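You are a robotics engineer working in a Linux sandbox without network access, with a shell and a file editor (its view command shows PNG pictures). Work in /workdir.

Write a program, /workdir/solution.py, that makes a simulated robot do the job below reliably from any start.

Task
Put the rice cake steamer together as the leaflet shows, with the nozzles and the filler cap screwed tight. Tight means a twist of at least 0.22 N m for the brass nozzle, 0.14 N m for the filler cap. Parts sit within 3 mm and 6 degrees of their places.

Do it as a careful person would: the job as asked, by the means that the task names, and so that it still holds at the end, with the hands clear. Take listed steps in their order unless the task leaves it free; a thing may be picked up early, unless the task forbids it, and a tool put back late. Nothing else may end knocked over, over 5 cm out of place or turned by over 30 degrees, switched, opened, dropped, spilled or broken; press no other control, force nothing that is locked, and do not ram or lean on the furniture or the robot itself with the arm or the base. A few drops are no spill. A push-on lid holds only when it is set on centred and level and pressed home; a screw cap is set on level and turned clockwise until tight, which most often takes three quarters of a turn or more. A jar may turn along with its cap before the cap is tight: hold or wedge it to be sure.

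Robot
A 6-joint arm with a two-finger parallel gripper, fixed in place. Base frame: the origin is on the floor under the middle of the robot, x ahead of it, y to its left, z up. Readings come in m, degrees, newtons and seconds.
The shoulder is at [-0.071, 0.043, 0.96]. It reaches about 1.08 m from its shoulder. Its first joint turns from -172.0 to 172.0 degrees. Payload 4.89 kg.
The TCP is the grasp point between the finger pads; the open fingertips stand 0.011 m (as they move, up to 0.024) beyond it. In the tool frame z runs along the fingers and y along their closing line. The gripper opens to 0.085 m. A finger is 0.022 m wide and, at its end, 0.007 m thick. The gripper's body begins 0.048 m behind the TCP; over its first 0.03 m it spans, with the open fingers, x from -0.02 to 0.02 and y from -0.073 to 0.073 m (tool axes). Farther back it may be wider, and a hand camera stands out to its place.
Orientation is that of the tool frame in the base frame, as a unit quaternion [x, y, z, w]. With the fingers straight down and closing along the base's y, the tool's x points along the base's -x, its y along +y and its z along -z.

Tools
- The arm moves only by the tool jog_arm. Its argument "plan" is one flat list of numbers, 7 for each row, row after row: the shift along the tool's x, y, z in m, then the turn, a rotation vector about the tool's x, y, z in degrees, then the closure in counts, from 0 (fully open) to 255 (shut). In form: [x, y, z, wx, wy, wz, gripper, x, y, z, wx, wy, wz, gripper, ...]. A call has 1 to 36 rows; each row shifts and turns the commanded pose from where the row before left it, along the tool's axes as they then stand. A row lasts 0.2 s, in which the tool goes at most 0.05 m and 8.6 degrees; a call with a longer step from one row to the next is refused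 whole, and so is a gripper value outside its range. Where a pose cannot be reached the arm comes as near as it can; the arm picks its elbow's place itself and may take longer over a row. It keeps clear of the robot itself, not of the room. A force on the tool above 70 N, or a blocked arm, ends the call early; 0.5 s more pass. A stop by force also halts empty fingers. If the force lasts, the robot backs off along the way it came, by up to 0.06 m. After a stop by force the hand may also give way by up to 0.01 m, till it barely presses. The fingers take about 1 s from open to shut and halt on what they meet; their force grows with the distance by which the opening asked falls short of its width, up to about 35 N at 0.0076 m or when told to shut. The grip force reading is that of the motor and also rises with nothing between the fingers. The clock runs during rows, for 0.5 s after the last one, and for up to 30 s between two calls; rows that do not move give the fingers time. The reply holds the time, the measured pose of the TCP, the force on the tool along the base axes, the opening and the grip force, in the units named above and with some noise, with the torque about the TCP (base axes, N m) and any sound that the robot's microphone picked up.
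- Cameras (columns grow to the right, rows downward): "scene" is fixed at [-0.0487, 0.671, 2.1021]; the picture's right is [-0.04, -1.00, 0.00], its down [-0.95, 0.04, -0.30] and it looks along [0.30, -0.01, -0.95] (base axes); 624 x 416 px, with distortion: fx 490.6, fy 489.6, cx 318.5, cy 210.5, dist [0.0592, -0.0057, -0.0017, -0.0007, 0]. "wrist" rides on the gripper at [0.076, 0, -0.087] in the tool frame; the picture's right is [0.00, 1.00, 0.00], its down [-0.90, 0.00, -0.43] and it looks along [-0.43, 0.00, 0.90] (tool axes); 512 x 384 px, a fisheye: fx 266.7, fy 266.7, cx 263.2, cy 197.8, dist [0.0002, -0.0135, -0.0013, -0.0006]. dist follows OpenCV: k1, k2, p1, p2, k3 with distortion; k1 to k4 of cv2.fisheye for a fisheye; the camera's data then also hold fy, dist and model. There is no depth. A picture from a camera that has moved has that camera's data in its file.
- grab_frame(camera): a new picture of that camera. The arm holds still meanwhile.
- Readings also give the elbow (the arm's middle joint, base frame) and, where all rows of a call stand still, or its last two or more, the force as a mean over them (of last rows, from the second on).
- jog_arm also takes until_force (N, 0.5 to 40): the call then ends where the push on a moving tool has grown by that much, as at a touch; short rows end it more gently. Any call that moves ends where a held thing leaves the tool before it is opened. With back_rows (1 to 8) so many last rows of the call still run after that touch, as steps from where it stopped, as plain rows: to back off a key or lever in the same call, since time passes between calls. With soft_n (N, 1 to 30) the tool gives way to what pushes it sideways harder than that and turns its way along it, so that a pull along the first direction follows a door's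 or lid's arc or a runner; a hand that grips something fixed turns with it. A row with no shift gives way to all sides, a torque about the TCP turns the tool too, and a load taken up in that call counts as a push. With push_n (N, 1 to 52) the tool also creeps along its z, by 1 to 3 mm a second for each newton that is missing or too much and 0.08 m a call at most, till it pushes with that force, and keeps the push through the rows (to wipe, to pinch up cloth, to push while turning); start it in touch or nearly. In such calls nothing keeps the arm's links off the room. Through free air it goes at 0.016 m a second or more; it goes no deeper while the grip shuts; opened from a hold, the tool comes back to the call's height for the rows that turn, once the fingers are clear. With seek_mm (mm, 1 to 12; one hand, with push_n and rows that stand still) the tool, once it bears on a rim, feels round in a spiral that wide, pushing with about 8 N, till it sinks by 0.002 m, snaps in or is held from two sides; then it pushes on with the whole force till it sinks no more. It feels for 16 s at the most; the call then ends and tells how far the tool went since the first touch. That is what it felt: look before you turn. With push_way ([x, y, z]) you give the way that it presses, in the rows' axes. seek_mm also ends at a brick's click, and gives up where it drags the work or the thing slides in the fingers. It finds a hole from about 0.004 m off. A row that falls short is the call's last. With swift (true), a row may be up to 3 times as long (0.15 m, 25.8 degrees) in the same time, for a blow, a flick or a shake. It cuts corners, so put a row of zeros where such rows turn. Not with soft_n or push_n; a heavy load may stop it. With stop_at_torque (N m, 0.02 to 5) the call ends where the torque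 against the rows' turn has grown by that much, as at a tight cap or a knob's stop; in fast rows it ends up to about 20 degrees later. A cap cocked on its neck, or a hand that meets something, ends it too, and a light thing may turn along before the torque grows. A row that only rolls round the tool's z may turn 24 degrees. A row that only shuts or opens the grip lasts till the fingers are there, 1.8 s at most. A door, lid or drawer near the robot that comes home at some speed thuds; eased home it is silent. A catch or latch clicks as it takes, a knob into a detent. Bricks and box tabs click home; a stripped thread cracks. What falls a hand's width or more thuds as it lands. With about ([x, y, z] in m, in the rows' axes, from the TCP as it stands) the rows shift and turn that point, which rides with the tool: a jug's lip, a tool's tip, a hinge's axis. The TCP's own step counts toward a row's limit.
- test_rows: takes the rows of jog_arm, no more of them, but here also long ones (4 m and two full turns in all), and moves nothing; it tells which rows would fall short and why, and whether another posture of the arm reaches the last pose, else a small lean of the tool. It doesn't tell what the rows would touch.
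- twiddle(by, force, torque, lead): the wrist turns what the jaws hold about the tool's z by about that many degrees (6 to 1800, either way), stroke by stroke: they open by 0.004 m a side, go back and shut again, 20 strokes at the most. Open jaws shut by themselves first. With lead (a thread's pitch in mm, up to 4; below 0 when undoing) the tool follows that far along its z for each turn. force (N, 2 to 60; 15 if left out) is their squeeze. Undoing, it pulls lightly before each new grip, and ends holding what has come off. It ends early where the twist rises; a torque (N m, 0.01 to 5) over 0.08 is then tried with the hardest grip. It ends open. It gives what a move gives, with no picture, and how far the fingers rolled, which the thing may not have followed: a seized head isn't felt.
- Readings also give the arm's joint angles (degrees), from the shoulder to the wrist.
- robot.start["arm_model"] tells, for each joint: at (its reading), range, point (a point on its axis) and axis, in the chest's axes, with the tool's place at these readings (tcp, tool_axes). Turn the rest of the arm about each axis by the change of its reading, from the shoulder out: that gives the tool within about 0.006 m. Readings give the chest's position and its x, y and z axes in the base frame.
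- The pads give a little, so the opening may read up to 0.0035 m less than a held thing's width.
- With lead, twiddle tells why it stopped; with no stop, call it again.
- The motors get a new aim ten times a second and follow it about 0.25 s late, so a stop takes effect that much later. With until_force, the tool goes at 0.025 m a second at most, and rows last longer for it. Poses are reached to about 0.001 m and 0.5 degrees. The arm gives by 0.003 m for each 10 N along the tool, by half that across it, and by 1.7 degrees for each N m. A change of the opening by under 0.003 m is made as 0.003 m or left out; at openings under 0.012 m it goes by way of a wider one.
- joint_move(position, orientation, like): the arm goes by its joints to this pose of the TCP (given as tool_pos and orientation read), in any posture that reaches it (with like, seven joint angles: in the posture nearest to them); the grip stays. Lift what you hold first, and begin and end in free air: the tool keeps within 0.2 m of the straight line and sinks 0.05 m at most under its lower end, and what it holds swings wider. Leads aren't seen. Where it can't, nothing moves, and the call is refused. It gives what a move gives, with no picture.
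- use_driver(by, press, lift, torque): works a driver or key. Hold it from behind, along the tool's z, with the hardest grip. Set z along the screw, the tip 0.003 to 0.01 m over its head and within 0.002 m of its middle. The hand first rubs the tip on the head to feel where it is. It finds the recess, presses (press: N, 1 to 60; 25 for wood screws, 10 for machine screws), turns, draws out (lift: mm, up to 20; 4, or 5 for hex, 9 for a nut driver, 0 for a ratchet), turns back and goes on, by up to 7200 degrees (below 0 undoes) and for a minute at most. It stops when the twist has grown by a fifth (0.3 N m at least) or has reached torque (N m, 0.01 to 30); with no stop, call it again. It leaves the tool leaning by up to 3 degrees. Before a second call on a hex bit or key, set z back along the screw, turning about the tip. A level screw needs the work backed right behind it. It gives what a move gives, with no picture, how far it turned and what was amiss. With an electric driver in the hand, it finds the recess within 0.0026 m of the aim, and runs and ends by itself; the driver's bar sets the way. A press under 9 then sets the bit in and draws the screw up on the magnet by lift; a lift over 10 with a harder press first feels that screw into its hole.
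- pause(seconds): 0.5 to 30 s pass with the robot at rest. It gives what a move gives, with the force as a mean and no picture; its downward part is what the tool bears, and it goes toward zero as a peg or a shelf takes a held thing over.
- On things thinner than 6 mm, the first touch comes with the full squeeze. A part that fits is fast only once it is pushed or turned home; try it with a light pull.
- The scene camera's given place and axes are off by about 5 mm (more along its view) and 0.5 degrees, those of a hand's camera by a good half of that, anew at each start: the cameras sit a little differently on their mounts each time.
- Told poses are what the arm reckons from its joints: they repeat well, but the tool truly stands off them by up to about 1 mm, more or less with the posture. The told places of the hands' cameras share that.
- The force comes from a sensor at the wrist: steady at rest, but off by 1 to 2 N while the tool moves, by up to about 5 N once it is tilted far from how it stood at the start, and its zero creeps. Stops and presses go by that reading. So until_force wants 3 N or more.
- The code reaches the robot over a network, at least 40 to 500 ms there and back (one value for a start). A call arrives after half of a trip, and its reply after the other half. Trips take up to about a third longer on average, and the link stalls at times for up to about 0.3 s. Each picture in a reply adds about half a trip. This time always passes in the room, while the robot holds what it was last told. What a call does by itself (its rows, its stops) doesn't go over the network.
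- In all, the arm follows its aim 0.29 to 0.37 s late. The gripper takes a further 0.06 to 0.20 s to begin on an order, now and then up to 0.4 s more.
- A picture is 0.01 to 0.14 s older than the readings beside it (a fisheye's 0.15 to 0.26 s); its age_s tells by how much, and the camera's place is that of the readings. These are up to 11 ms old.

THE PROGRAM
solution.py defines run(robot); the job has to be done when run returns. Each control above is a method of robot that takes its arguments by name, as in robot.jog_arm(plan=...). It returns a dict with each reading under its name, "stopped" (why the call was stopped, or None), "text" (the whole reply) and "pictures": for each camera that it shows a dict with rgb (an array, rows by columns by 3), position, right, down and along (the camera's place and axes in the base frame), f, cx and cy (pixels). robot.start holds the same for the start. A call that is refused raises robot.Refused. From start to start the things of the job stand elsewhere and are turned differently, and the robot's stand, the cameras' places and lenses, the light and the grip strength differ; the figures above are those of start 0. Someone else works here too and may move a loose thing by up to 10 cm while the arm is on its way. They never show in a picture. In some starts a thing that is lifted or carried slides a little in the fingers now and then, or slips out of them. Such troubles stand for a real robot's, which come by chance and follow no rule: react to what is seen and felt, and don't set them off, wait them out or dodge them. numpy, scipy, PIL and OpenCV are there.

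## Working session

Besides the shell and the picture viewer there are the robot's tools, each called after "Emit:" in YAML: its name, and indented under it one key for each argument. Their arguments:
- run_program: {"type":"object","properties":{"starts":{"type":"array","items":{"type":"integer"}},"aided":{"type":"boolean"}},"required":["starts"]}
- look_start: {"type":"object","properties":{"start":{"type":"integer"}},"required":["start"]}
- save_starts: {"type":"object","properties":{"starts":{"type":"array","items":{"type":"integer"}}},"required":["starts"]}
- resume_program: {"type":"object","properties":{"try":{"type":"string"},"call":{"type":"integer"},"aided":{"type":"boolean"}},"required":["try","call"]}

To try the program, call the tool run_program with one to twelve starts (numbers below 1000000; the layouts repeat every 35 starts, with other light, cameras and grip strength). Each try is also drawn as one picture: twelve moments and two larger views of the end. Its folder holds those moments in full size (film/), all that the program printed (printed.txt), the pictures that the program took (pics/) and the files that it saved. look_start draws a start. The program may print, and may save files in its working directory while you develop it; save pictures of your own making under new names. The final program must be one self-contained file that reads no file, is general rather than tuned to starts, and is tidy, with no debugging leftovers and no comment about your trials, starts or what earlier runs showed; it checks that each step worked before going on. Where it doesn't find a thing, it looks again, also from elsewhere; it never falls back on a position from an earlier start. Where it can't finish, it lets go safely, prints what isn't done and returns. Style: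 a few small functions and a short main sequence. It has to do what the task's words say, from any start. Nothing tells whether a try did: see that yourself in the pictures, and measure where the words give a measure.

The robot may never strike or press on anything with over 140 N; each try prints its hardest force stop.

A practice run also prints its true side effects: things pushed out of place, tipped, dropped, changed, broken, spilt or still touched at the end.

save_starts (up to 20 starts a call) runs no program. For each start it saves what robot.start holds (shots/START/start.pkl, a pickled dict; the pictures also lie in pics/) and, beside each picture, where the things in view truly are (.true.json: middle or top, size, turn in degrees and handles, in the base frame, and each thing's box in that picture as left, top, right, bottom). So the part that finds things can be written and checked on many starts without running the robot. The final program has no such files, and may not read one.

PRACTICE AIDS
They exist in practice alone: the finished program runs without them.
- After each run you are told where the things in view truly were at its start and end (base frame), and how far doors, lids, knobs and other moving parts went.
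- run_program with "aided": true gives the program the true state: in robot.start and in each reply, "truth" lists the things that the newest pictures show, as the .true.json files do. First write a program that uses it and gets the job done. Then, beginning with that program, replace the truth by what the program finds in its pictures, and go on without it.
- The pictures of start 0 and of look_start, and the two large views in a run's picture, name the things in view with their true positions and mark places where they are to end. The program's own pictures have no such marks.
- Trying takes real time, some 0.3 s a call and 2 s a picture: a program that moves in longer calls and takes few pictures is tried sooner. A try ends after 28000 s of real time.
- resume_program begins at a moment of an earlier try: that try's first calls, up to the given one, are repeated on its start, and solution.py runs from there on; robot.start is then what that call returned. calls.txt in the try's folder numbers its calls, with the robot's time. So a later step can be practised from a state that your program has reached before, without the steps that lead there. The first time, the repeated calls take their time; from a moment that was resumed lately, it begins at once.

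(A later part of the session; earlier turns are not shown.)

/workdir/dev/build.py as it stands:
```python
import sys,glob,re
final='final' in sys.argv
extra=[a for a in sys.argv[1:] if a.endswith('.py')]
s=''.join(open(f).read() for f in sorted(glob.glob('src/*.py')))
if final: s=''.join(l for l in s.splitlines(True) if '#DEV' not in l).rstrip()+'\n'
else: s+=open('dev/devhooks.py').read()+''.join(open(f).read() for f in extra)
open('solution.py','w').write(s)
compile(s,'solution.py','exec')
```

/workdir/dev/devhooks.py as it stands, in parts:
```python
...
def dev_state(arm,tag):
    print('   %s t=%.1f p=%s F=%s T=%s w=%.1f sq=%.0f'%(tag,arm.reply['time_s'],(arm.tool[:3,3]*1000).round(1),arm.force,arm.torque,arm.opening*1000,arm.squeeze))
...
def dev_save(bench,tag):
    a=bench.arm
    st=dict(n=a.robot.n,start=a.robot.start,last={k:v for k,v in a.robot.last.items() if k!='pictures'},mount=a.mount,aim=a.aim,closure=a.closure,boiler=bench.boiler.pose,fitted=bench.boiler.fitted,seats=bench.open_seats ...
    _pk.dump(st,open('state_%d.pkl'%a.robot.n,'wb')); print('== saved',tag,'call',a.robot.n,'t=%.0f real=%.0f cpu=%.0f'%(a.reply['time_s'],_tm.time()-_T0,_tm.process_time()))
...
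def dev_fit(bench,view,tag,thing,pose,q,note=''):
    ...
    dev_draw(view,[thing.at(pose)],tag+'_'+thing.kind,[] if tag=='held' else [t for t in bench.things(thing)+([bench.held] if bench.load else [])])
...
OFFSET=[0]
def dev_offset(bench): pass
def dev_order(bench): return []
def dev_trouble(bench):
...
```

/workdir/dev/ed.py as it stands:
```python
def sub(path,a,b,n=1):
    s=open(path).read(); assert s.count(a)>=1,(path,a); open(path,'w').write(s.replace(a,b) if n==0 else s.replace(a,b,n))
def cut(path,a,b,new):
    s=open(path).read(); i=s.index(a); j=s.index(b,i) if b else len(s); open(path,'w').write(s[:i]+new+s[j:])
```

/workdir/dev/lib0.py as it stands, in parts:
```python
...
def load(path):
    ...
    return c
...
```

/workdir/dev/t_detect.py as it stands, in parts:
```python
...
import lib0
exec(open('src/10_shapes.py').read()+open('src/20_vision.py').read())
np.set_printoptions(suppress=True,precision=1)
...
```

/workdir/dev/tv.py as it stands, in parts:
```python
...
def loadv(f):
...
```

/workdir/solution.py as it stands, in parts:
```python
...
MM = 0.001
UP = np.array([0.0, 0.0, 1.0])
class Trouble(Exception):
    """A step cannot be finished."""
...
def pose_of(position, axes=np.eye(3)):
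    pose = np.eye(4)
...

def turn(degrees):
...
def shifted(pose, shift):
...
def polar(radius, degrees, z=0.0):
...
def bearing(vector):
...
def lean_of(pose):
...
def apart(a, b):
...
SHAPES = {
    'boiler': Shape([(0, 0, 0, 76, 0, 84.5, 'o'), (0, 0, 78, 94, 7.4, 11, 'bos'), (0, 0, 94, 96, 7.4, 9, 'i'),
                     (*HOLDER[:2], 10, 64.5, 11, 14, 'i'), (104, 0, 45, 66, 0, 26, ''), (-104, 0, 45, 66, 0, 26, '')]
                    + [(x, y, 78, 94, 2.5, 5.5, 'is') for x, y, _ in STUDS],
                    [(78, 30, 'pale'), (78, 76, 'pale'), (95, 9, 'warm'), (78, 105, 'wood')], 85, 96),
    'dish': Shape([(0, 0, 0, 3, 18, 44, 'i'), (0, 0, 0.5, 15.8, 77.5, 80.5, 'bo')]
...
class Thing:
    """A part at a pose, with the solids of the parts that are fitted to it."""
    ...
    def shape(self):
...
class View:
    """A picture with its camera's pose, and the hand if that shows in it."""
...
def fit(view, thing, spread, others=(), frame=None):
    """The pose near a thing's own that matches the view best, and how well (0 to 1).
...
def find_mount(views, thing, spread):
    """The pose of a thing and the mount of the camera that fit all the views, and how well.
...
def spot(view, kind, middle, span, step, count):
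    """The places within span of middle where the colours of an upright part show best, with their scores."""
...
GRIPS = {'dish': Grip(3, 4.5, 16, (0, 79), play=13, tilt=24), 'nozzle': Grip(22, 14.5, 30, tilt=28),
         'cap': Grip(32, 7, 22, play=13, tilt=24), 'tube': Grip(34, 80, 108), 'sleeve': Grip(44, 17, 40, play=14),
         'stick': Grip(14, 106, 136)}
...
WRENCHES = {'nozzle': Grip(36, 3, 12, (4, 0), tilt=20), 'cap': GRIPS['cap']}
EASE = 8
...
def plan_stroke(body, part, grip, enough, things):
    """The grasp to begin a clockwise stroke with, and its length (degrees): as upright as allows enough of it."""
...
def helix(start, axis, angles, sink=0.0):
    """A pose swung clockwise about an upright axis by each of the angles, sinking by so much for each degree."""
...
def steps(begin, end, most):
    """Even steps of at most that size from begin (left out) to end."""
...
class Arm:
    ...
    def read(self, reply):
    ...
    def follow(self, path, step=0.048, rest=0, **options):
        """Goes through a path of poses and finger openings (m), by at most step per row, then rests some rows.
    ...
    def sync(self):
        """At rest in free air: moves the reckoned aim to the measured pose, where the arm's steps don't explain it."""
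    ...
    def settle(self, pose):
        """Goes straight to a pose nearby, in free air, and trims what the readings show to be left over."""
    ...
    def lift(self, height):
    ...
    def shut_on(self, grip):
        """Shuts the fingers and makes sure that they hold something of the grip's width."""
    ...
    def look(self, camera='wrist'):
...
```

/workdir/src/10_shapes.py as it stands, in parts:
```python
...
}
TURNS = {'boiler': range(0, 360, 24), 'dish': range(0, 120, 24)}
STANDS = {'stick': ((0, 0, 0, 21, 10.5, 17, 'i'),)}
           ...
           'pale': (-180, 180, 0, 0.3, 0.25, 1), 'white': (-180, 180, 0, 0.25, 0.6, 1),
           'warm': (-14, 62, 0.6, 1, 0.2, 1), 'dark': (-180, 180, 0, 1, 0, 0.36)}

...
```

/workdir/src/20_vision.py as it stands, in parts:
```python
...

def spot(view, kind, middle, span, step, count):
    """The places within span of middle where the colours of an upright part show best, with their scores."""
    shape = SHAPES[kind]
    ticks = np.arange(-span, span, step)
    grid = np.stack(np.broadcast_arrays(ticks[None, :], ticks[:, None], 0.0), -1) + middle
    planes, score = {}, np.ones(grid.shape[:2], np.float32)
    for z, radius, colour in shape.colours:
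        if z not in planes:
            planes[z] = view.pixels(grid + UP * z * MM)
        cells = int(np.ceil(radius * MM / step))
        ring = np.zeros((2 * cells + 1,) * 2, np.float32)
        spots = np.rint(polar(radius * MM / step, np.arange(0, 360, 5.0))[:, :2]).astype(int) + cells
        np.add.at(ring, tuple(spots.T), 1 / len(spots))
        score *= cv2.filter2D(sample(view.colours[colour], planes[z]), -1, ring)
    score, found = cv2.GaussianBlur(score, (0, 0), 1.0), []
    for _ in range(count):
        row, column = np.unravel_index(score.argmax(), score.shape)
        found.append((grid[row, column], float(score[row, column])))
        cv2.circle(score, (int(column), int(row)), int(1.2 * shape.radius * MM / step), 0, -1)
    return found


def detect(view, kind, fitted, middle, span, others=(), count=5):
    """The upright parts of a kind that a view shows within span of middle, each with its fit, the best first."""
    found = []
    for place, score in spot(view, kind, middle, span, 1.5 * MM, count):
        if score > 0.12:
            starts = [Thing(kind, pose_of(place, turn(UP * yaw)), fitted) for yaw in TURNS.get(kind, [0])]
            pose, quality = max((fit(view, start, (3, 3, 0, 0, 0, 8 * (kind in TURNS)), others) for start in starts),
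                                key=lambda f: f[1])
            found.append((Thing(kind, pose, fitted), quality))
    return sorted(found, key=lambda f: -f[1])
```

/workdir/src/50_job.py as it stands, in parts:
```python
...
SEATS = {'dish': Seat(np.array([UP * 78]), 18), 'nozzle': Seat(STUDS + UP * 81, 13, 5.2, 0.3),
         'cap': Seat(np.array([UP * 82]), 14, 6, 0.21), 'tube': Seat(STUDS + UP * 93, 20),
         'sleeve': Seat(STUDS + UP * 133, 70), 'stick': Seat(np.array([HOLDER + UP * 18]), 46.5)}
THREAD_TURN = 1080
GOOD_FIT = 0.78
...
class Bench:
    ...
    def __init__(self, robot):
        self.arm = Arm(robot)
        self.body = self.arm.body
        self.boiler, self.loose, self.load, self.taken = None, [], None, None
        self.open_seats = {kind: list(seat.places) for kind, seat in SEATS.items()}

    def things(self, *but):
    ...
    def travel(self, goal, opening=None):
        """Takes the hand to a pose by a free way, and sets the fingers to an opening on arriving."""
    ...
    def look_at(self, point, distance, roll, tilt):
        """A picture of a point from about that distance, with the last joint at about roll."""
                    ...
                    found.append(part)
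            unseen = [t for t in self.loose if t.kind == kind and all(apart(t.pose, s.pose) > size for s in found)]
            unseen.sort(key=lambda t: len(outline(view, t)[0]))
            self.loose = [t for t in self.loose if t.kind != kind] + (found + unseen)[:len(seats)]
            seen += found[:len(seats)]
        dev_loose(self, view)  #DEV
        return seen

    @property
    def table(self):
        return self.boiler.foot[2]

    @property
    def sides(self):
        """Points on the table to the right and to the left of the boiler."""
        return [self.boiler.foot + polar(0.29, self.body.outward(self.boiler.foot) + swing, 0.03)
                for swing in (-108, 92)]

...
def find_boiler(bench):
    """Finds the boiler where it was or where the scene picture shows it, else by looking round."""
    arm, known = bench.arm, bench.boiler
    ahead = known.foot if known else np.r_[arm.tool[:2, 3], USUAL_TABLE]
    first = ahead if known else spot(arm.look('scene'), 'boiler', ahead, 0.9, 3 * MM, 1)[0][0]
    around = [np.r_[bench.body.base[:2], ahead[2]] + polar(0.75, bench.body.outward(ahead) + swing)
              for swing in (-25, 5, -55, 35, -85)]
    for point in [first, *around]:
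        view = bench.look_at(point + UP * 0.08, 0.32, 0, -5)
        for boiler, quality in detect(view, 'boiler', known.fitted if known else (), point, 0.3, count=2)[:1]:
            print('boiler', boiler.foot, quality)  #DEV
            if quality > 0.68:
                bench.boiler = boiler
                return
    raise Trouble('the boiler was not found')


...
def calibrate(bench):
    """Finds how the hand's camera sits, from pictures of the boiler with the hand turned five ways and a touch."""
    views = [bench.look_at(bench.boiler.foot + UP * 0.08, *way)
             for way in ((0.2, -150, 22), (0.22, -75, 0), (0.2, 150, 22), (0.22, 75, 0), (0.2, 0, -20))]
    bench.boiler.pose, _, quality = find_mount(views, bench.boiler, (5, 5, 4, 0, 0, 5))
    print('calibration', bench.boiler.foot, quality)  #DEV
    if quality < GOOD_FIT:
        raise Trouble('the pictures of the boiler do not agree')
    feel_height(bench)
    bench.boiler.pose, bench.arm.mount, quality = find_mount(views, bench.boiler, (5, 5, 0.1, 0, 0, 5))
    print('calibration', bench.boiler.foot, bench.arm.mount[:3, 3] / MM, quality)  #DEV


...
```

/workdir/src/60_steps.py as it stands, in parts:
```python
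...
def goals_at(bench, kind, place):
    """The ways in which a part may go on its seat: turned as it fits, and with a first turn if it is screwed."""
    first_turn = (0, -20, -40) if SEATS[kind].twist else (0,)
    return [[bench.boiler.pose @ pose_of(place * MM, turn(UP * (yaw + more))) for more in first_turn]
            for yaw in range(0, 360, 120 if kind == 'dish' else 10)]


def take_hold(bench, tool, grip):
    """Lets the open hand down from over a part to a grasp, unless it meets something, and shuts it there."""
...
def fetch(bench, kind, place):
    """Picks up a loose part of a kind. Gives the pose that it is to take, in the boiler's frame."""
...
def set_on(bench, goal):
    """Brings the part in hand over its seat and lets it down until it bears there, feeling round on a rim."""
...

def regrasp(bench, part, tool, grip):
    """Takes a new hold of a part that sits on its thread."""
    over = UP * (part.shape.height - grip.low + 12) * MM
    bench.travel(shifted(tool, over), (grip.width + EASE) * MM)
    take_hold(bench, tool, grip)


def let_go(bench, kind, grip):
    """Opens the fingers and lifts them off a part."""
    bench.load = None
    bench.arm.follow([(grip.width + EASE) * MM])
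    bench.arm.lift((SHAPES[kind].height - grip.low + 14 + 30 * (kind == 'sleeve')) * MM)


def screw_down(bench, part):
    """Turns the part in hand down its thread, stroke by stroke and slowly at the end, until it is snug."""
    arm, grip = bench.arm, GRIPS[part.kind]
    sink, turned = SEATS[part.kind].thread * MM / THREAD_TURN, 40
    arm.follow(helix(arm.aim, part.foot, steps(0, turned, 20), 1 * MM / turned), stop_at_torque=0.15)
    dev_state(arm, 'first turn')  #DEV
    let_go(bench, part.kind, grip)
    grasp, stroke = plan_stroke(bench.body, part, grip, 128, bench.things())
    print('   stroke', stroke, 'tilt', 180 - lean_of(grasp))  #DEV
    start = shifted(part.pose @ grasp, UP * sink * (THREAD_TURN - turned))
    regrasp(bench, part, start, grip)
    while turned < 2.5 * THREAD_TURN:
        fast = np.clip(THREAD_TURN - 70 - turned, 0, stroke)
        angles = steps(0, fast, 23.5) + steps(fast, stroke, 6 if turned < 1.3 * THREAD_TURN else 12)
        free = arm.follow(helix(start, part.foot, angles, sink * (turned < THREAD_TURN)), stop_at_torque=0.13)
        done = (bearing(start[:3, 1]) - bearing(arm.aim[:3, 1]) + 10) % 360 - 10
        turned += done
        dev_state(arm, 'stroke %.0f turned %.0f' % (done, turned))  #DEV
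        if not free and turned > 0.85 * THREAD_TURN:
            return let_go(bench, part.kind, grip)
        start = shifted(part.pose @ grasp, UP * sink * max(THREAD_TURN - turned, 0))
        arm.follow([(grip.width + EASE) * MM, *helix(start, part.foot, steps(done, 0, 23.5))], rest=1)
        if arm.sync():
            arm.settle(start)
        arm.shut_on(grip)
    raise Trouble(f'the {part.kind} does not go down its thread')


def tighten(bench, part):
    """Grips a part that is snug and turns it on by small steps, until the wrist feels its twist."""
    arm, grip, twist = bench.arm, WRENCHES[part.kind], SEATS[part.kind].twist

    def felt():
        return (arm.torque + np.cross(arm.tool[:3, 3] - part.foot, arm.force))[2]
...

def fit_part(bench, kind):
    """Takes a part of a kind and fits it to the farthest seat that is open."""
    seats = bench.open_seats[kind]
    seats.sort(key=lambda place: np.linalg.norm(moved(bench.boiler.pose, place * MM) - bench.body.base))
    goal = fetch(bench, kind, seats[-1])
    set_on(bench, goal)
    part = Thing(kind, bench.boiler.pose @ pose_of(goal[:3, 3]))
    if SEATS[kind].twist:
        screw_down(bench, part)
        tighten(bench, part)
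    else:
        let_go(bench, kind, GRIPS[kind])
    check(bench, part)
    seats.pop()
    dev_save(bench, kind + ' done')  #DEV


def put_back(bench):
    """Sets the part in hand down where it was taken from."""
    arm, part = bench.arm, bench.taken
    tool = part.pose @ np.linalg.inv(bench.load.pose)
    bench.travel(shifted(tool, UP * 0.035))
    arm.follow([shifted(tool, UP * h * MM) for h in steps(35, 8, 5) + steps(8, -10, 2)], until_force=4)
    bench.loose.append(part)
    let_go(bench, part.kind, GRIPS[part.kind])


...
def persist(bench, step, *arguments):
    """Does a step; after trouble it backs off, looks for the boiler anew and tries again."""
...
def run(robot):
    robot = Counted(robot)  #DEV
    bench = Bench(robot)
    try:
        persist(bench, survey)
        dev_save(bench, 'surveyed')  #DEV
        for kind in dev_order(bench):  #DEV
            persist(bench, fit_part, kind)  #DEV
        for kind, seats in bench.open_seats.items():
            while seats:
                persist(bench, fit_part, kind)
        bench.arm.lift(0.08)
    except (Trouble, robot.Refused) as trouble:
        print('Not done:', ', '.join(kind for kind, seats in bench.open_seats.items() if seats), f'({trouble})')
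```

```bash
cd /workdir; cat > /tmp/e4.py <<'E'
import sys; sys.path.insert(0,'dev')
from ed import *
P='src/50_job.py'
sub(P,"""    bench.boiler.pose, bench.arm.mount, quality = find_mount(views, bench.boiler, (5, 5, 0.1, 0, 0, 5))
""","""    bench.boiler.pose, mount, quality = find_mount(views, bench.boiler, (5, 5, 0.1, 0, 0, 5))
    bench.arm.mount = bench.arm.mount @ mount
""")
sub(P,"self.boiler, self.loose, self.load, self.taken = None, [], None, None","self.boiler, self.loose, self.load, self.taken, self.turned = None, [], None, None, 0")
sub(P,"""    @property
    def table(self):""","""    def seated(self, kind, place, height=0.0):
        \"\"\"A part of a kind at a place on the boiler, or higher by height (mm).\"\"\"
        return Thing(kind, self.boiler.pose @ pose_of((place + UP * height) * MM))

    @property
    def table(self):""")
sub(P,"THREAD_TURN = 1080","FIRST_TURN, THREAD_TURN = 40, 1080")
P='src/60_steps.py'
sub(P,"(0, -20, -40) if","(0, -FIRST_TURN / 2, -FIRST_TURN) if")
cut(P,"def regrasp","def put_back",'''def let_go(bench, kind, grip):
    """Opens the fingers and lifts them off a part."""
    bench.load = None
    bench.arm.follow([(grip.width + EASE) * MM])
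    bench.arm.lift((SHAPES[kind].height - grip.low + 14 + 30 * (kind == 'sleeve')) * MM)


def check(bench, part):
    """Sees, if need be from two more sides, that a part sits where it should."""
    for roll in (None, -90, 90):
        view = bench.look_at(part.foot, 0.28, roll, 5) if roll else bench.arm.look()
        pose, quality = fit(view, part, (1.5, 1.5, 1.5, 0.5, 0.5, 0), [bench.boiler])
        dev_fit(bench, view, 'check', part, pose, quality)  #DEV
        if quality > 0.65 and apart(pose, part.pose) < 3 * MM:
            return
    raise Trouble(f'the {part.kind} is not in its place')


def place_part(bench, kind, place):
    """Takes a part of a kind and leaves it on its seat, a threaded one with a first turn."""
    arm, seat = bench.arm, SEATS[kind]
    set_on(bench, fetch(bench, kind, place))
    part = bench.seated(kind, place, seat.thread)
    if seat.thread:
        arm.follow(helix(arm.aim, part.foot, steps(0, FIRST_TURN, 20), MM / FIRST_TURN), stop_at_torque=0.15)
        dev_state(arm, 'first turn')  #DEV
        bench.turned = FIRST_TURN
    let_go(bench, kind, GRIPS[kind])
    check(bench, part)


def come_over(bench, part, tool, grip):
    bench.travel(shifted(tool, UP * (part.shape.height - grip.low + 12) * MM), (grip.width + EASE) * MM)


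def screw_down(bench, kind, place):
    """Turns a part down its thread, stroke by stroke and slowly at the end, until it is snug."""
    arm, grip, part = bench.arm, GRIPS[kind], bench.seated(kind, place)
    sink = SEATS[kind].thread * MM / THREAD_TURN
    grasp, stroke = plan_stroke(bench.body, part, grip, 128, bench.things())
    print('   stroke', stroke, 'tilt', 180 - lean_of(grasp))  #DEV

    def start():
        return shifted(part.pose @ grasp, UP * sink * max(THREAD_TURN - bench.turned, 0))

    come_over(bench, part, start(), grip)
    take_hold(bench, start(), grip)
    for _ in range(int(1.5 * THREAD_TURN / stroke) + 2):
        fast = np.clip(THREAD_TURN - 70 - bench.turned, 0, stroke)
        path = helix(start(), part.foot, steps(0, fast, 23.5) + steps(fast, stroke, 6), sink)
        free = arm.follow(path, stop_at_torque=0.13)
        done = (bearing(start()[:3, 1]) - bearing(arm.aim[:3, 1]) + 10) % 360 - 10
        bench.turned += done
        dev_state(arm, 'stroke %.0f turned %.0f' % (done, bench.turned))  #DEV
        if not free and bench.turned > 0.85 * THREAD_TURN:
            return let_go(bench, kind, grip)
        arm.follow([(grip.width + EASE) * MM, *helix(start(), part.foot, steps(done, 0, 23.5))], rest=2)
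        if arm.sync():
            arm.settle(start())
        arm.shut_on(grip)
    raise Trouble(f'the {kind} does not go down its thread')


def tighten(bench, kind, place):
    """Grips a part that is snug and turns it on by small steps, until the wrist feels its twist."""
    arm, grip, twist, part = bench.arm, WRENCHES[kind], SEATS[kind].twist, bench.seated(kind, place)

    def felt():
        return (arm.torque + np.cross(arm.tool[:3, 3] - part.foot, arm.force))[2]

    grasp, stroke = plan_stroke(bench.body, part, grip, 40, bench.things())
    print('   wrench', stroke, 'tilt', 180 - lean_of(grasp))  #DEV
    start = helix(part.pose @ grasp, part.foot, [max(stroke - 44, 0) / 2])[0]
    for _ in range(3):
        come_over(bench, part, start, grip)
        idle = most = felt()
        take_hold(bench, start, grip)
        for pose in helix(start, part.foot, steps(0, min(stroke, 44), 3)):
            arm.follow([pose], rest=1)
            most = max(most, felt())
            print(' %.2f' % (felt() - idle), end='')  #DEV
            if most - idle > twist:
                break
        dev_state(arm, 'idle %.2f' % idle)  #DEV
        let_go(bench, kind, grip)
        print('   twist %.3f' % (most - felt()))  #DEV
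        if most - felt() > 0.87 * twist:
            return
    raise Trouble(f'the {kind} does not get tight')


def fit_part(bench, kind):
    """Fits a part of a kind to the farthest seat that is open; from then on it counts as part of the boiler."""
    seats = bench.open_seats[kind]
    seats.sort(key=lambda place: np.linalg.norm(bench.seated(kind, place).foot - bench.body.base))
    x0, y0, z0 = place = seats[-1]
    for step in (place_part, screw_down, tighten) if SEATS[kind].thread else (place_part,):
        persist(bench, step, kind, place)
    bench.boiler.fitted += tuple((x + x0, y + y0, foot + z0, top + z0, *rest)
                                 for x, y, foot, top, *rest in SHAPES[kind].solids)
    seats.pop()
    dev_save(bench, kind + ' done')  #DEV


''')
sub(P,"""        for kind in dev_order(bench):  #DEV
            persist(bench, fit_part, kind)  #DEV
""","""        if dev_order(bench): return  #DEV
""")
sub(P,"                persist(bench, fit_part, kind)","                fit_part(bench, kind)")
sub('dev/devhooks.py',"def dev_order(bench): return []","def dev_order(bench): return False")
E
python3 /tmp/e4.py; cat > dev/x5.py <<'E'
_rng=np.random.default_rng()
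def dev_offset(bench):
    if OFFSET[0]:
        d=polar(OFFSET[0]*MM,_rng.uniform(0,360)); OFFSET[0]=0
        print('   OFFSET',d/MM); bench.boiler.pose=shifted(bench.boiler.pose,d)
def dev_order(bench):
    for kind,o in (('dish',2.5),('nozzle',2.5),('cap',2),('tube',2.5),('sleeve',2.5),('stick',2.5)):
        OFFSET[0]=o
        fit_part(bench,kind)
    return True
E
python3 dev/build.py dev/x5.py; python3 -m pyflakes solution.py 2>/dev/null | head; cat > dev/t8.py <<'E'
import sys,json,pickle
exec(open('solution.py').read())
for s in range(20):
    st=pickle.load(open(f'shots/{s}/start.pkl','rb'))
    b=[t['centre'] for t in json.load(open(f'shots/{s}/pics/000_scene.true.json'))['things'] if 'boiler' in t['name']][0]
    F=spot(View(st['pictures']['scene']),'boiler',np.r_[st['tool_pos'][:2],.74],0.9,3*MM,2)
    print(s,' '.join('%.0fmm %.2f'%(np.hypot(*(p-b)[:2])*1000,q) for p,q in F),end=' | ')
E
python3 dev/t8.py
```

```text
0 551mm 0.42 661mm 0.33 | 1 13mm 0.22 203mm 0.16 | 2 214mm 0.21 5mm 0.11 | 3 355mm 0.24 19mm 0.16 | 4 7mm 0.27 259mm 0.16 | 5 241mm 0.23 19mm 0.11 | 6 243mm 0.20 459mm 0.09 | 7 183mm 0.23 16mm 0.14 | 8 2mm 0.33 374mm 0.19 | 9 6mm 0.27 228mm 0.15 | 10 10mm 0.34 278mm 0.14 | 11 207mm 0.23 472mm 0.13 | 12 7mm 0.22 557mm 0.16 | 13 215mm 0.21 584mm 0.20 | 14 569mm 0.21 212mm 0.17 | 15 590mm 0.28 210mm 0.19 | 16 10mm 0.21 201mm 0.17 | 17 462mm 0.20 251mm 0.18 | 18 11mm 0.31 384mm 0.25 | 19 247mm 0.18 979mm 0.13 | 
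```

```bash
cd /workdir; cat > /tmp/e5.py <<'E'
import sys; sys.path.insert(0,'dev')
from ed import *
P='src/10_shapes.py'
sub(P,"TURNS = {","BARE_BOILER = [(78, 32, 'grey'), (78, 74, 'grey'), (95, 9, 'brass'), (78, 105, 'wood')]\nTURNS = {")
sub(P,"'dark': (-180, 180, 0, 1, 0, 0.36)}","'grey': (-180, 180, 0, 0.3, 0.25, 0.85),\n           'dark': (-180, 180, 0, 1, 0, 0.36)}")
P='src/20_vision.py'
sub(P,'''def spot(view, kind, middle, span, step, count):
    """The places within span of middle where the colours of an upright part show best, with their scores."""
    shape = SHAPES[kind]
''','''def spot(view, colours, size, middle, span, step, count):
    """The places within span of middle, size (mm) apart, where rings of colours show best, with their scores."""
''')
sub(P,"in shape.colours:","in colours:")
sub(P,"int(1.2 * shape.radius * MM / step)","int(size * MM / step)")
sub(P,"""    found = []
    for place, score in spot(view, kind, middle, span, 1.5 * MM, count):""","""    shape, found = SHAPES[kind], []
    for place, score in spot(view, shape.colours, 1.2 * shape.radius, middle, span, 1.5 * MM, count):""")
E
python3 /tmp/e5.py; python3 dev/build.py; cat > dev/t8.py <<'E'
import sys,json,pickle
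exec(open('solution.py').read())
D=[]
for s in range(20):
    st=pickle.load(open(f'shots/{s}/start.pkl','rb'))
    b=[t['centre'] for t in json.load(open(f'shots/{s}/pics/000_scene.true.json'))['things'] if 'boiler' in t['name']][0]
    D.append((s,View(st['pictures']['scene']),np.r_[st['tool_pos'][:2],.74],b))
for C in (BARE_BOILER,[(78,30,'grey'),(78,45,'grey'),(78,70,'grey'),(78,112,'wood')],[(78,30,'grey'),(78,45,'grey'),(78,70,'grey'),(78,112,'wood'),(78,125,'wood')]):
  for s,v,m,b in D:
    F=spot(v,C,100,m,0.9,3*MM,2)
    print(s,' '.join('%.0fmm %.2f'%(np.hypot(*(p-b)[:2])*1000,q) for p,q in F),end=' | ')
  print('\n')
E
python3 dev/t8.py
```

```text
0 13mm 0.20 202mm 0.10 | 1 13mm 0.20 200mm 0.09 | 2 2mm 0.11 216mm 0.05 | 3 19mm 0.16 383mm 0.11 | 4 7mm 0.27 229mm 0.09 | 5 19mm 0.11 235mm 0.04 | 6 8mm 0.07 365mm 0.06 | 7 16mm 0.14 188mm 0.06 | 8 2mm 0.33 195mm 0.10 | 9 6mm 0.27 403mm 0.10 | 10 10mm 0.34 421mm 0.12 | 11 214mm 0.07 24mm 0.06 | 12 7mm 0.20 559mm 0.11 | 13 4mm 0.11 215mm 0.07 | 14 7mm 0.17 221mm 0.11 | 15 205mm 0.07 579mm 0.05 | 16 10mm 0.21 209mm 0.08 | 17 6mm 0.15 456mm 0.13 | 18 11mm 0.31 431mm 0.14 | 19 15mm 0.09 232mm 0.08 | 

0 733mm 0.99 694mm 0.96 | 1 717mm 0.99 880mm 0.97 | 2 15mm 0.85 632mm 0.53 | 3 263mm 0.83 283mm 0.76 | 4 7mm 0.89 618mm 0.66 | 5 19mm 0.93 359mm 0.70 | 6 390mm 1.00 446mm 0.99 | 7 12mm 0.91 461mm 0.88 | 8 557mm 0.99 531mm 0.92 | 9 5mm 0.84 377mm 0.64 | 10 7mm 0.88 398mm 0.71 | 11 22mm 0.90 497mm 0.58 | 12 10mm 0.83 375mm 0.68 | 13 691mm 1.00 674mm 1.00 | 14 755mm 1.00 570mm 1.00 | 15 640mm 1.00 622mm 1.00 | 16 3mm 0.88 725mm 0.87 | 17 4mm 0.90 317mm 0.74 | 18 287mm 0.84 9mm 0.78 | 19 16mm 0.87 583mm 0.63 | 

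0 731mm 0.98 691mm 0.89 | 1 491mm 0.96 659mm 0.95 | 2 11mm 0.84 632mm 0.30 | 3 261mm 0.76 260mm 0.71 | 4 1mm 0.82 593mm 0.52 | 5 19mm 0.91 357mm 0.46 | 6 378mm 1.00 437mm 0.99 | 7 15mm 0.88 460mm 0.73 | 8 566mm 0.95 531mm 0.88 | 9 6mm 0.82 357mm 0.47 | 10 7mm 0.85 381mm 0.62 | 11 23mm 0.89 497mm 0.32 | 12 11mm 0.80 356mm 0.63 | 13 691mm 1.00 677mm 0.99 | 14 729mm 1.00 542mm 1.00 | 15 615mm 1.00 606mm 1.00 | 16 3mm 0.86 702mm 0.85 | 17 4mm 0.87 359mm 0.68 | 18 269mm 0.76 296mm 0.72 | 19 14mm 0.85 351mm 0.39 | 
```

```bash
cd /workdir; cat > /tmp/e6.py <<'E'
import sys; sys.path.insert(0,'dev')
from ed import *
P='src/50_job.py'
sub(P,"""    first = ahead if known else spot(arm.look('scene'), 'boiler', ahead, 0.9, 3 * MM, 1)[0][0]
""","""    likely = [ahead] if known else [p for p, _ in spot(arm.look('scene'), BARE_BOILER, 100, ahead, 0.9, 3 * MM, 2)]
""")
sub(P,"for point in [first, *around]:","for point in likely + around:")
sub(P,"point, 0.3, count=2)","point, 0.3, count=3)")
E
python3 /tmp/e6.py; python3 dev/build.py dev/x5.py; cat > dev/t9.py <<'E'
exec(open('dev/tv.py').read())
for f in ['runs/011_start0/v001_loose.pkl']+sorted(glob.glob('runs/011_start0/v*_check_*.pkl'))[::2]+sorted(glob.glob('runs/011_start0/v*_boiler_boiler.pkl'))[-2:]:
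    v,T,O,tr=loadv(f); b=[t for t in T+O if t.kind=='boiler']
    if not b: continue
    b=b[0]; t0=time.time()
    print(f[-22:],[(round(apart(t.pose,b.pose)*1000,1),round(q,2)) for t,q in detect(v,'boiler',b.fitted,b.foot+(0.03,0.05,0),0.3,count=3)],'%.1f'%(time.time()-t0))
E
python3 dev/t9.py
```

```text
t0/v012_check_dish.pkl [(0.3, 0.84)] 2.6
/v024_check_nozzle.pkl [(56.4, 0.5)] 4.3
rt0/v037_check_cap.pkl [(0.2, 0.78)] 6.6
t0/v049_check_tube.pkl [(0.4, 0.79)] 9.5
/v061_check_sleeve.pkl [(0.2, 0.81)] 12.3
/v073_check_sleeve.pkl [(0.3, 0.78)] 13.6
v071_boiler_boiler.pkl [(0.0, 0.83)] 15.7
v077_boiler_boiler.pkl [] 0.1
```

Emit:
run_program:
  starts: [1,2,16]
  aided: true

```text
start 1: the program ran to its end; ended at 696 s after 285 calls; force stops 0; side effects: none; picture: runs/013_start1/film.png
truly, at the start (base frame, m): steamer boiler middle [0.462, 0.797, 0.788], turned 42.0 degrees; drip dish middle [0.278, 0.977, 0.752], turned -22.0 degrees; bamboo tube middle [0.592, 0.601, 0.799], turned -48.0 degrees; rattan sleeve middle [0.527, 0.544, 0.764], turned -48.0 degrees; bamboo tube middle [0.639, 0.547, 0.799], turned -8.0 degrees; rattan sleeve middle [0.574, 0.49, 0.764], turned -48.0 degrees; bamboo tube middle [0.687, 0.493, 0.799], turned 32.0 degrees; rattan sleeve middle [0.622, 0.436, 0.764], turned -48.0 degrees; push stick middle [0.736, 0.566, 0.813], turned -48.0 degrees; brass nozzle middle [0.135, 0.94, 0.76], turned -47.0 degrees; brass nozzle middle [0.183, 0.889, 0.76], turned -47.0 degrees; brass nozzle middle [0.23, 0.837, 0.76], turned -47.0 degrees; filler cap middle [0.67, 0.641, 0.755], turned -48.0 degrees
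truly, at the end (base frame, m): steamer boiler middle [0.447, 0.832, 0.788], turned 68.0 degrees; drip dish middle [0.449, 0.831, 0.826], turned -52.0 degrees; bamboo tube middle [0.604, 0.616, 0.799], turned -94.0 degrees; rattan sleeve middle [0.527, 0.544, 0.764], turned -48.0 degrees; bamboo tube middle [0.484, 0.871, 0.892], turned -37.0 degrees; rattan sleeve middle [0.574, 0.49, 0.764], turned -48.0 degrees; bamboo tube middle [0.701, 0.484, 0.767], turned 28.0 degrees; rattan sleeve middle [0.622, 0.436, 0.764], turned -48.0 degrees; push stick middle [0.736, 0.566, 0.813], turned -48.0 degrees; brass nozzle middle [0.491, 0.865, 0.837], turned -67.0 degrees; brass nozzle middle [0.183, 0.889, 0.76], turned -47.0 degrees; brass nozzle middle [0.23, 0.837, 0.76], turned -47.0 degrees; filler cap middle [0.449, 0.832, 0.833], turned 51.0 degrees; bamboo tube tray middle [0.636, 0.544, 0.752], turned -48.0 degrees
9  4.   0. ] turn [0.  0.  3.8] lean 0.0  [v50]
Trouble: the boiler is no longer where it was
   TROUBLE call 258 t=636.1 p=[503.4 841.2 986.6] F=[ 3.3 -2.2  0.7] T=[-0.18 -0.02  0.  ] w=32.8 sq=22
      truth [('steamer boiler', [0.453, 0.82, 0.788], 0), ('drip dish', [0.455, 0.818, 0.826], 0), ('bamboo tube', [0.504, 0.83, 0.941], 28), ('rattan sleeve', [0.527, 0.544, 0.764], 0), ('bamboo tube', [0.494, 0.853, 0.891], 13), ('rattan sleeve', [0.574, 0.49, 0.764], 0), ('bamboo tube', [0.701, 0.484, 0.767], 97), ('rattan sleeve', [0.622, 0.436, 0.764], 0), ('brass nozzle', [0.502, 0.845, 0.837], 0), ('brass nozzle', [0.183, 0.889, 0.76], 0), ('brass nozzle', [0.23, 0.837, 0.76], 0), ('filler cap', [0.455, 0.819, 0.833], 0)]
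   t=644.9 stopped in row 12: the force on the tool changed by as much as was asked; the commanded pose now lies on the row's line, as far along as the tool got
boiler [0.4542 0.8181 0.7389] 0.8193138837814331
   loose no(182,888) no(230,837) tu(604,615) tu(686,493) sl(526,543) sl(622,435) sl(574,489) st(735,566)
plan tube (604,615) cost 8.1 tilt -20 pick slack 105 roll -97 place slack 36 roll -5
    pick tube q 0.94 moved [-0.1 -0.2 -0. ] turn [0. 0. 0.] lean 0.0 err [-1.2 -0.2 -1.1] tilt 0 [v54]
   shut t=677.4 p=[605.9 612.5 848.6] F=[-0.2  1.1 -0.1] T=[-0.14 -0.04  0.03] w=32.8 sq=23
   0.63/0.91/0.91/ held tube q 0.91 moved [-3.7 -8.2  1.2] turn [-4.9  2.2 -0.3] lean 5.9 err [-0.8 -0.1 -0.4] tilt 6 [v55]
    boiler boiler q 0.33 moved [-1.6  0.7  0. ] turn [0.  0.  0.2] lean 0.0  [v56]
Trouble: the boiler is no longer where it was
   TROUBLE call 278 t=682.9 p=[507.3 850.9 986.4] F=[ 3.8 -3.3  0.7] T=[-0.41 -0.12  0.06] w=33.3 sq=23
      truth [('steamer boiler', [0.447, 0.832, 0.788], 0), ('drip dish', [0.449, 0.831, 0.826], 0), ('bamboo tube', [0.508, 0.85, 0.937], 6), ('rattan sleeve', [0.527, 0.544, 0.764], 0), ('bamboo tube', [0.483, 0.872, 0.892], 13), ('rattan sleeve', [0.574, 0.49, 0.764], 0), ('bamboo tube', [0.701, 0.484, 0.767], 97), ('rattan sleeve', [0.622, 0.436, 0.764], 0), ('push stick', [0.736, 0.566, 0.813], 0), ('brass nozzle', [0.491, 0.865, 0.837], 0), ('brass nozzle', [0.183, 0.889, 0.76], 0), ('brass nozzle', [0.23, 0.837, 0.76], 0), ('filler cap', [0.449, 0.832, 0.833], 0)]
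   t=692.4 stopped in row 12: the force on the tool changed by as much as was asked; the commanded pose now lies on the row's line, as far along as the tool got
Not done: nozzle, tube, sleeve, stick (the boiler is no longer where it was)

start 2: the program ran to its end; ended at 422 s after 190 calls; force stops 0; side effects: none; picture: runs/013_start2/film.png
truly, at the start (base frame, m): steamer boiler middle [0.565, 0.578, 0.788], turned 36.0 degrees; drip dish middle [0.344, 0.805, 0.752], turned -6.0 degrees; bamboo tube middle [0.695, 0.409, 0.799], turned -48.0 degrees; rattan sleeve middle [0.631, 0.35, 0.764], turned -48.0 degrees; bamboo tube middle [0.744, 0.355, 0.799], turned -8.0 degrees; rattan sleeve middle [0.659, 0.279, 0.764], turned 172.0 degrees; bamboo tube middle [0.805, 0.31, 0.799], turned -88.0 degrees; rattan sleeve middle [0.728, 0.244, 0.764], turned -48.0 degrees; push stick middle [0.84, 0.376, 0.813], turned -48.0 degrees; brass nozzle middle [0.217, 0.729, 0.76], turned -31.0 degrees; brass nozzle middle [0.258, 0.676, 0.76], turned 71.0 degrees; brass nozzle middle [0.337, 0.658, 0.76], turned -31.0 degrees; filler cap middle [0.773, 0.45, 0.755], turned -48.0 degrees
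truly, at the end (base frame, m): steamer boiler middle [0.564, 0.577, 0.788], turned 36.0 degrees; drip dish middle [0.565, 0.574, 0.826], turned -84.0 degrees; bamboo tube middle [0.619, 0.581, 0.888], turned -30.0 degrees; rattan sleeve middle [0.62, 0.58, 0.893], turned -25.0 degrees; bamboo tube middle [0.744, 0.355, 0.799], turned -8.0 degrees; rattan sleeve middle [0.659, 0.279, 0.764], turned 172.0 degrees; bamboo tube middle [0.805, 0.31, 0.799], turned -88.0 degrees; rattan sleeve middle [0.728, 0.244, 0.764], turned -48.0 degrees; push stick middle [0.467, 0.6, 0.827], turned -22.0 degrees; brass nozzle middle [0.62, 0.58, 0.837], turned -175.0 degrees; brass nozzle middle [0.258, 0.676, 0.76], turned 71.0 degrees; brass nozzle middle [0.337, 0.658, 0.76], turned -31.0 degrees; filler cap middle [0.566, 0.575, 0.833], turned -14.0 degrees; drip dish tray middle [0.323, 0.771, 0.747], turned -31.0 degrees; leaflet middle [0.823, 0.763, 0.873], turned -44.0 degrees; bamboo tube tray middle [0.74, 0.352, 0.752], turned -48.0 degrees
 [-1.   0.7 -0.4] tilt 0 [v28]
   shut t=360.0 p=[630.9 351.5 782.6] F=[-0.1  0.3  0.5] T=[-0.04 -0.03  0.01] w=43.2 sq=40
   0.81/0.84/0.85/ held sleeve q 0.81 moved [-0.1  0.1  0.5] turn [-0. -0. -0.] lean 0.1 err [-0.9  0.7 -0. ] tilt 0 [v29]
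    boiler boiler q 0.82 moved [ 2.3 -0.5  0. ] turn [0.  0.  0.5] lean 0.0  [v30]
   0.86/0.84/0.86/ held sleeve q 0.86 moved [ 0.3 -0.3  0. ] turn [-0.1 -0.1 -0. ] lean 0.2 err [-0.9  0.1 -0.1] tilt 0 [v31]
   OFFSET [0.1375 2.4962 0.    ]
   off [0.1 0.4 0.2] [-0.1 -0.2  0.1]
   t=373.7 stopped in row 9: the force on the tool changed by as much as was asked; the commanded pose now lies on the row's line, as far along as the tool got
   down, short by 68.0 t=373.7 p=[617.7 582.8 979.1] F=[-0.4  0.1 -0.2] T=[-0.02 -0.08  0.  ] w=43.2 sq=40
   t=382.1 the tool went since the first touch: [0.0003, 0.0003, -0.0673] | stopped in row 4: it sank and bears again, or is held from two sides; the commanded pose is now the measured one
   down, short by 0.4 t=382.1 p=[618.  583.3 911.5] F=[0.  0.1 1.3] T=[-0.05 -0.03  0.02] w=43.2 sq=40
   found at [ 0.1391 -0.3264  0.4465]
    check sleeve q 0.85 moved [ 1.3 -2.3  0. ] turn [ 0.2  0.2 -0. ] lean 0.3 err [-0.2  0.3 -0.4] tilt 0 [v32]
== saved sleeve done call 171 t=386 real=1202 cpu=36
   loose no(257,676) no(336,658) tu(804,311) tu(742,356) sl(726,244) sl(658,279) st(839,377)
plan stick (839,377) cost 0.1 tilt 0 pick slack 46 roll -93 place slack 181 roll -91
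    pick stick q 0.77 moved [ 0.6 -1.1 -0.1] turn [0. 0. 0.] lean 0.0 err [-0.6 -0.1 -0.5] tilt 0 [v34]
   shut t=399.8 p=[839.1 376.3 873.7] F=[-0.2  0.4  0.9] T=[-0.06 -0.03  0.02] w=14.0 sq=41
   0.88/0.94/0.96/ held stick q 0.94 moved [-1.7  0.9  0.3] turn [0.2 0.4 0. ] lean 0.6 err [-1.   0.6 -0.2] tilt 1 [v35]
    boiler boiler q 0.81 moved [-0.1 -2.1 -0. ] turn [ 0.   0.  -0.5] lean 0.0  [v36]
   0.83/0.91/0.94/ held stick q 0.91 moved [ 0.3 -0.2 -0.4] turn [-0.1 -0.4 -0. ] lean 0.6 err [-1.3  0.5 -1.1] tilt 1 [v37]
   OFFSET [-0.5151 -2.4464  0.    ]
   off [-0.  -0.1 -0.2] [-0.  -0.1 -0. ]
   t=418.2 stopped in row 24: the force on the tool changed by as much as was asked; the commanded pose now lies on the row's line, as far along as the tool got
   down, short by -0.3 t=418.2 p=[466.1 598.1 887.5] F=[0.1 0.3 0.6] T=[ 0.04 -0.04  0.02] w=14.0 sq=40
    check stick q 0.79 moved [ 0.2  1.7 -0.2] turn [-0.4  0.1 -0. ] lean 0.4 err [-1.5 -0.3 -0.6] tilt 0 [v38]
== saved stick done call 190 t=421 real=1312 cpu=39

start 16: the program ran to its end; ended at 1205 s after 457 calls; force stops 0; side effects: none; picture: runs/013_start16/film.png
truly, at the start (base frame, m): steamer boiler middle [0.565, 0.752, 0.788], turned 123.0 degrees; drip dish middle [0.346, 0.926, 0.752], turned -20.0 degrees; bamboo tube middle [0.678, 0.551, 0.799], turned -40.0 degrees; rattan sleeve middle [0.623, 0.485, 0.764], turned -40.0 degrees; bamboo tube middle [0.734, 0.505, 0.799], turned 0.0 degrees; rattan sleeve middle [0.678, 0.438, 0.764], turned -40.0 degrees; bamboo tube middle [0.789, 0.459, 0.799], turned 40.0 degrees; rattan sleeve middle [0.733, 0.392, 0.764], turned -40.0 degrees; push stick middle [0.827, 0.538, 0.813], turned -40.0 degrees; brass nozzle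 middle [0.205, 0.884, 0.76], turned -45.0 degrees; brass nozzle middle [0.255, 0.834, 0.76], turned -45.0 degrees; brass nozzle middle [0.304, 0.785, 0.76], turned -45.0 degrees; filler cap middle [0.75, 0.602, 0.755], turned -40.0 degrees
truly, at the end (base frame, m): steamer boiler middle [0.564, 0.751, 0.788], turned 123.0 degrees; drip dish middle [0.564, 0.753, 0.826], turned 3.0 degrees; bamboo tube middle [0.678, 0.551, 0.799], turned -40.0 degrees; rattan sleeve middle [0.564, 0.806, 0.893], turned -71.0 degrees; bamboo tube middle [0.734, 0.505, 0.799], turned 0.0 degrees; rattan sleeve middle [0.678, 0.438, 0.764], turned -40.0 degrees; bamboo tube middle [0.563, 0.807, 0.888], turned -12.0 degrees; rattan sleeve middle [0.733, 0.392, 0.764], turned -40.0 degrees; push stick middle [0.802, 0.487, 0.765], turned -22.0 degrees; brass nozzle middle [0.205, 0.884, 0.76], turned -45.0 degrees; brass nozzle middle [0.255, 0.834, 0.76], turned -45.0 degrees; brass nozzle middle [0.563, 0.807, 0.837], turned -118.0 degrees; filler cap middle [0.566, 0.753, 0.833], turned 21.0 degrees; bamboo tube tray middle [0.73, 0.501, 0.752], turned -40.0 degrees
5) sl(677,439) sl(732,393) st(826,538)
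   loose no(205,884) no(254,835) tu(678,552) tu(733,505) sl(677,439) sl(732,393) st(826,538)
Trouble: no stick is to be seen
   TROUBLE call 430 t=1123.0 p=[ 305.1  861.5 1005.4] F=[-0.1 -0.5  0.5] T=[ 0.04  0.01 -0.02] w=22.4 sq=0
      truth [('steamer boiler', [0.564, 0.751, 0.788], 0), ('drip dish', [0.564, 0.753, 0.826], 0), ('bamboo tube', [0.678, 0.551, 0.799], 0), ('rattan sleeve', [0.564, 0.806, 0.893], 0), ('bamboo tube', [0.734, 0.505, 0.799], 0), ('rattan sleeve', [0.678, 0.438, 0.764], 0), ('bamboo tube', [0.563, 0.807, 0.888], 0), ('rattan sleeve', [0.733, 0.392, 0.764], 0), ('push stick', [0.802, 0.487, 0.765], 103), ('brass nozzle', [0.205, 0.884, 0.76], 0), ('brass nozzle', [0.255, 0.834, 0.76], 0), ('brass nozzle', [0.563, 0.807, 0.837], 0), ('filler cap', [0.566, 0.753, 0.833], 0)]
boiler [0.5649 0.7527 0.7398] 0.8445596098899841
   loose no(205,884) no(254,835) tu(733,506) tu(678,552) sl(677,439) sl(732,393) st(826,538)
   loose no(205,884) no(254,835) tu(733,506) tu(678,552) sl(677,439) sl(732,393) st(826,538)
   loose no(205,885) no(254,835) tu(733,506) tu(678,552) sl(677,439) sl(732,393) st(826,538)
   loose no(205,885) no(254,835) tu(678,552) tu(733,505) sl(732,392) sl(677,439) st(826,538)
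   loose no(205,885) no(254,835) tu(678,552) tu(733,505) sl(732,392) sl(677,439) st(826,538)
   loose no(205,884) no(254,835) tu(678,552) tu(733,505) sl(732,392) sl(677,439) st(826,538)
   loose no(205,884) no(254,835) tu(733,506) tu(678,552) sl(676,439) sl(732,392) st(813,511)
plan stick (813,511) cost 3.8 tilt -8 pick slack 39 roll -4 place slack 136 roll -8
    pick stick q 0.34 moved [-2.  -1.5 -0. ] turn [0. 0. 0.] lean 0.0 err [ 8.8 22.4 47.8] tilt 103 [v108]
Trouble: the stick is no longer where it was
   TROUBLE call 454 t=1200.8 p=[811.1 509.4 928.2] F=[ 0.5 -0.3  0.4] T=[0.01 0.11 0.  ] w=29.7 sq=0
      truth [('steamer boiler', [0.564, 0.751, 0.788], 0), ('drip dish', [0.564, 0.753, 0.826], 0), ('bamboo tube', [0.678, 0.551, 0.799], 0), ('rattan sleeve', [0.564, 0.806, 0.893], 0), ('bamboo tube', [0.734, 0.505, 0.799], 0), ('rattan sleeve', [0.678, 0.438, 0.764], 0), ('bamboo tube', [0.563, 0.807, 0.888], 0), ('rattan sleeve', [0.733, 0.392, 0.764], 0), ('push stick', [0.802, 0.487, 0.765], 103), ('brass nozzle', [0.205, 0.884, 0.76], 0), ('brass nozzle', [0.255, 0.834, 0.76], 0), ('filler cap', [0.566, 0.753, 0.833], 0)]
Not done: nozzle, tube, sleeve, stick (the stick is no longer where it was)
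```

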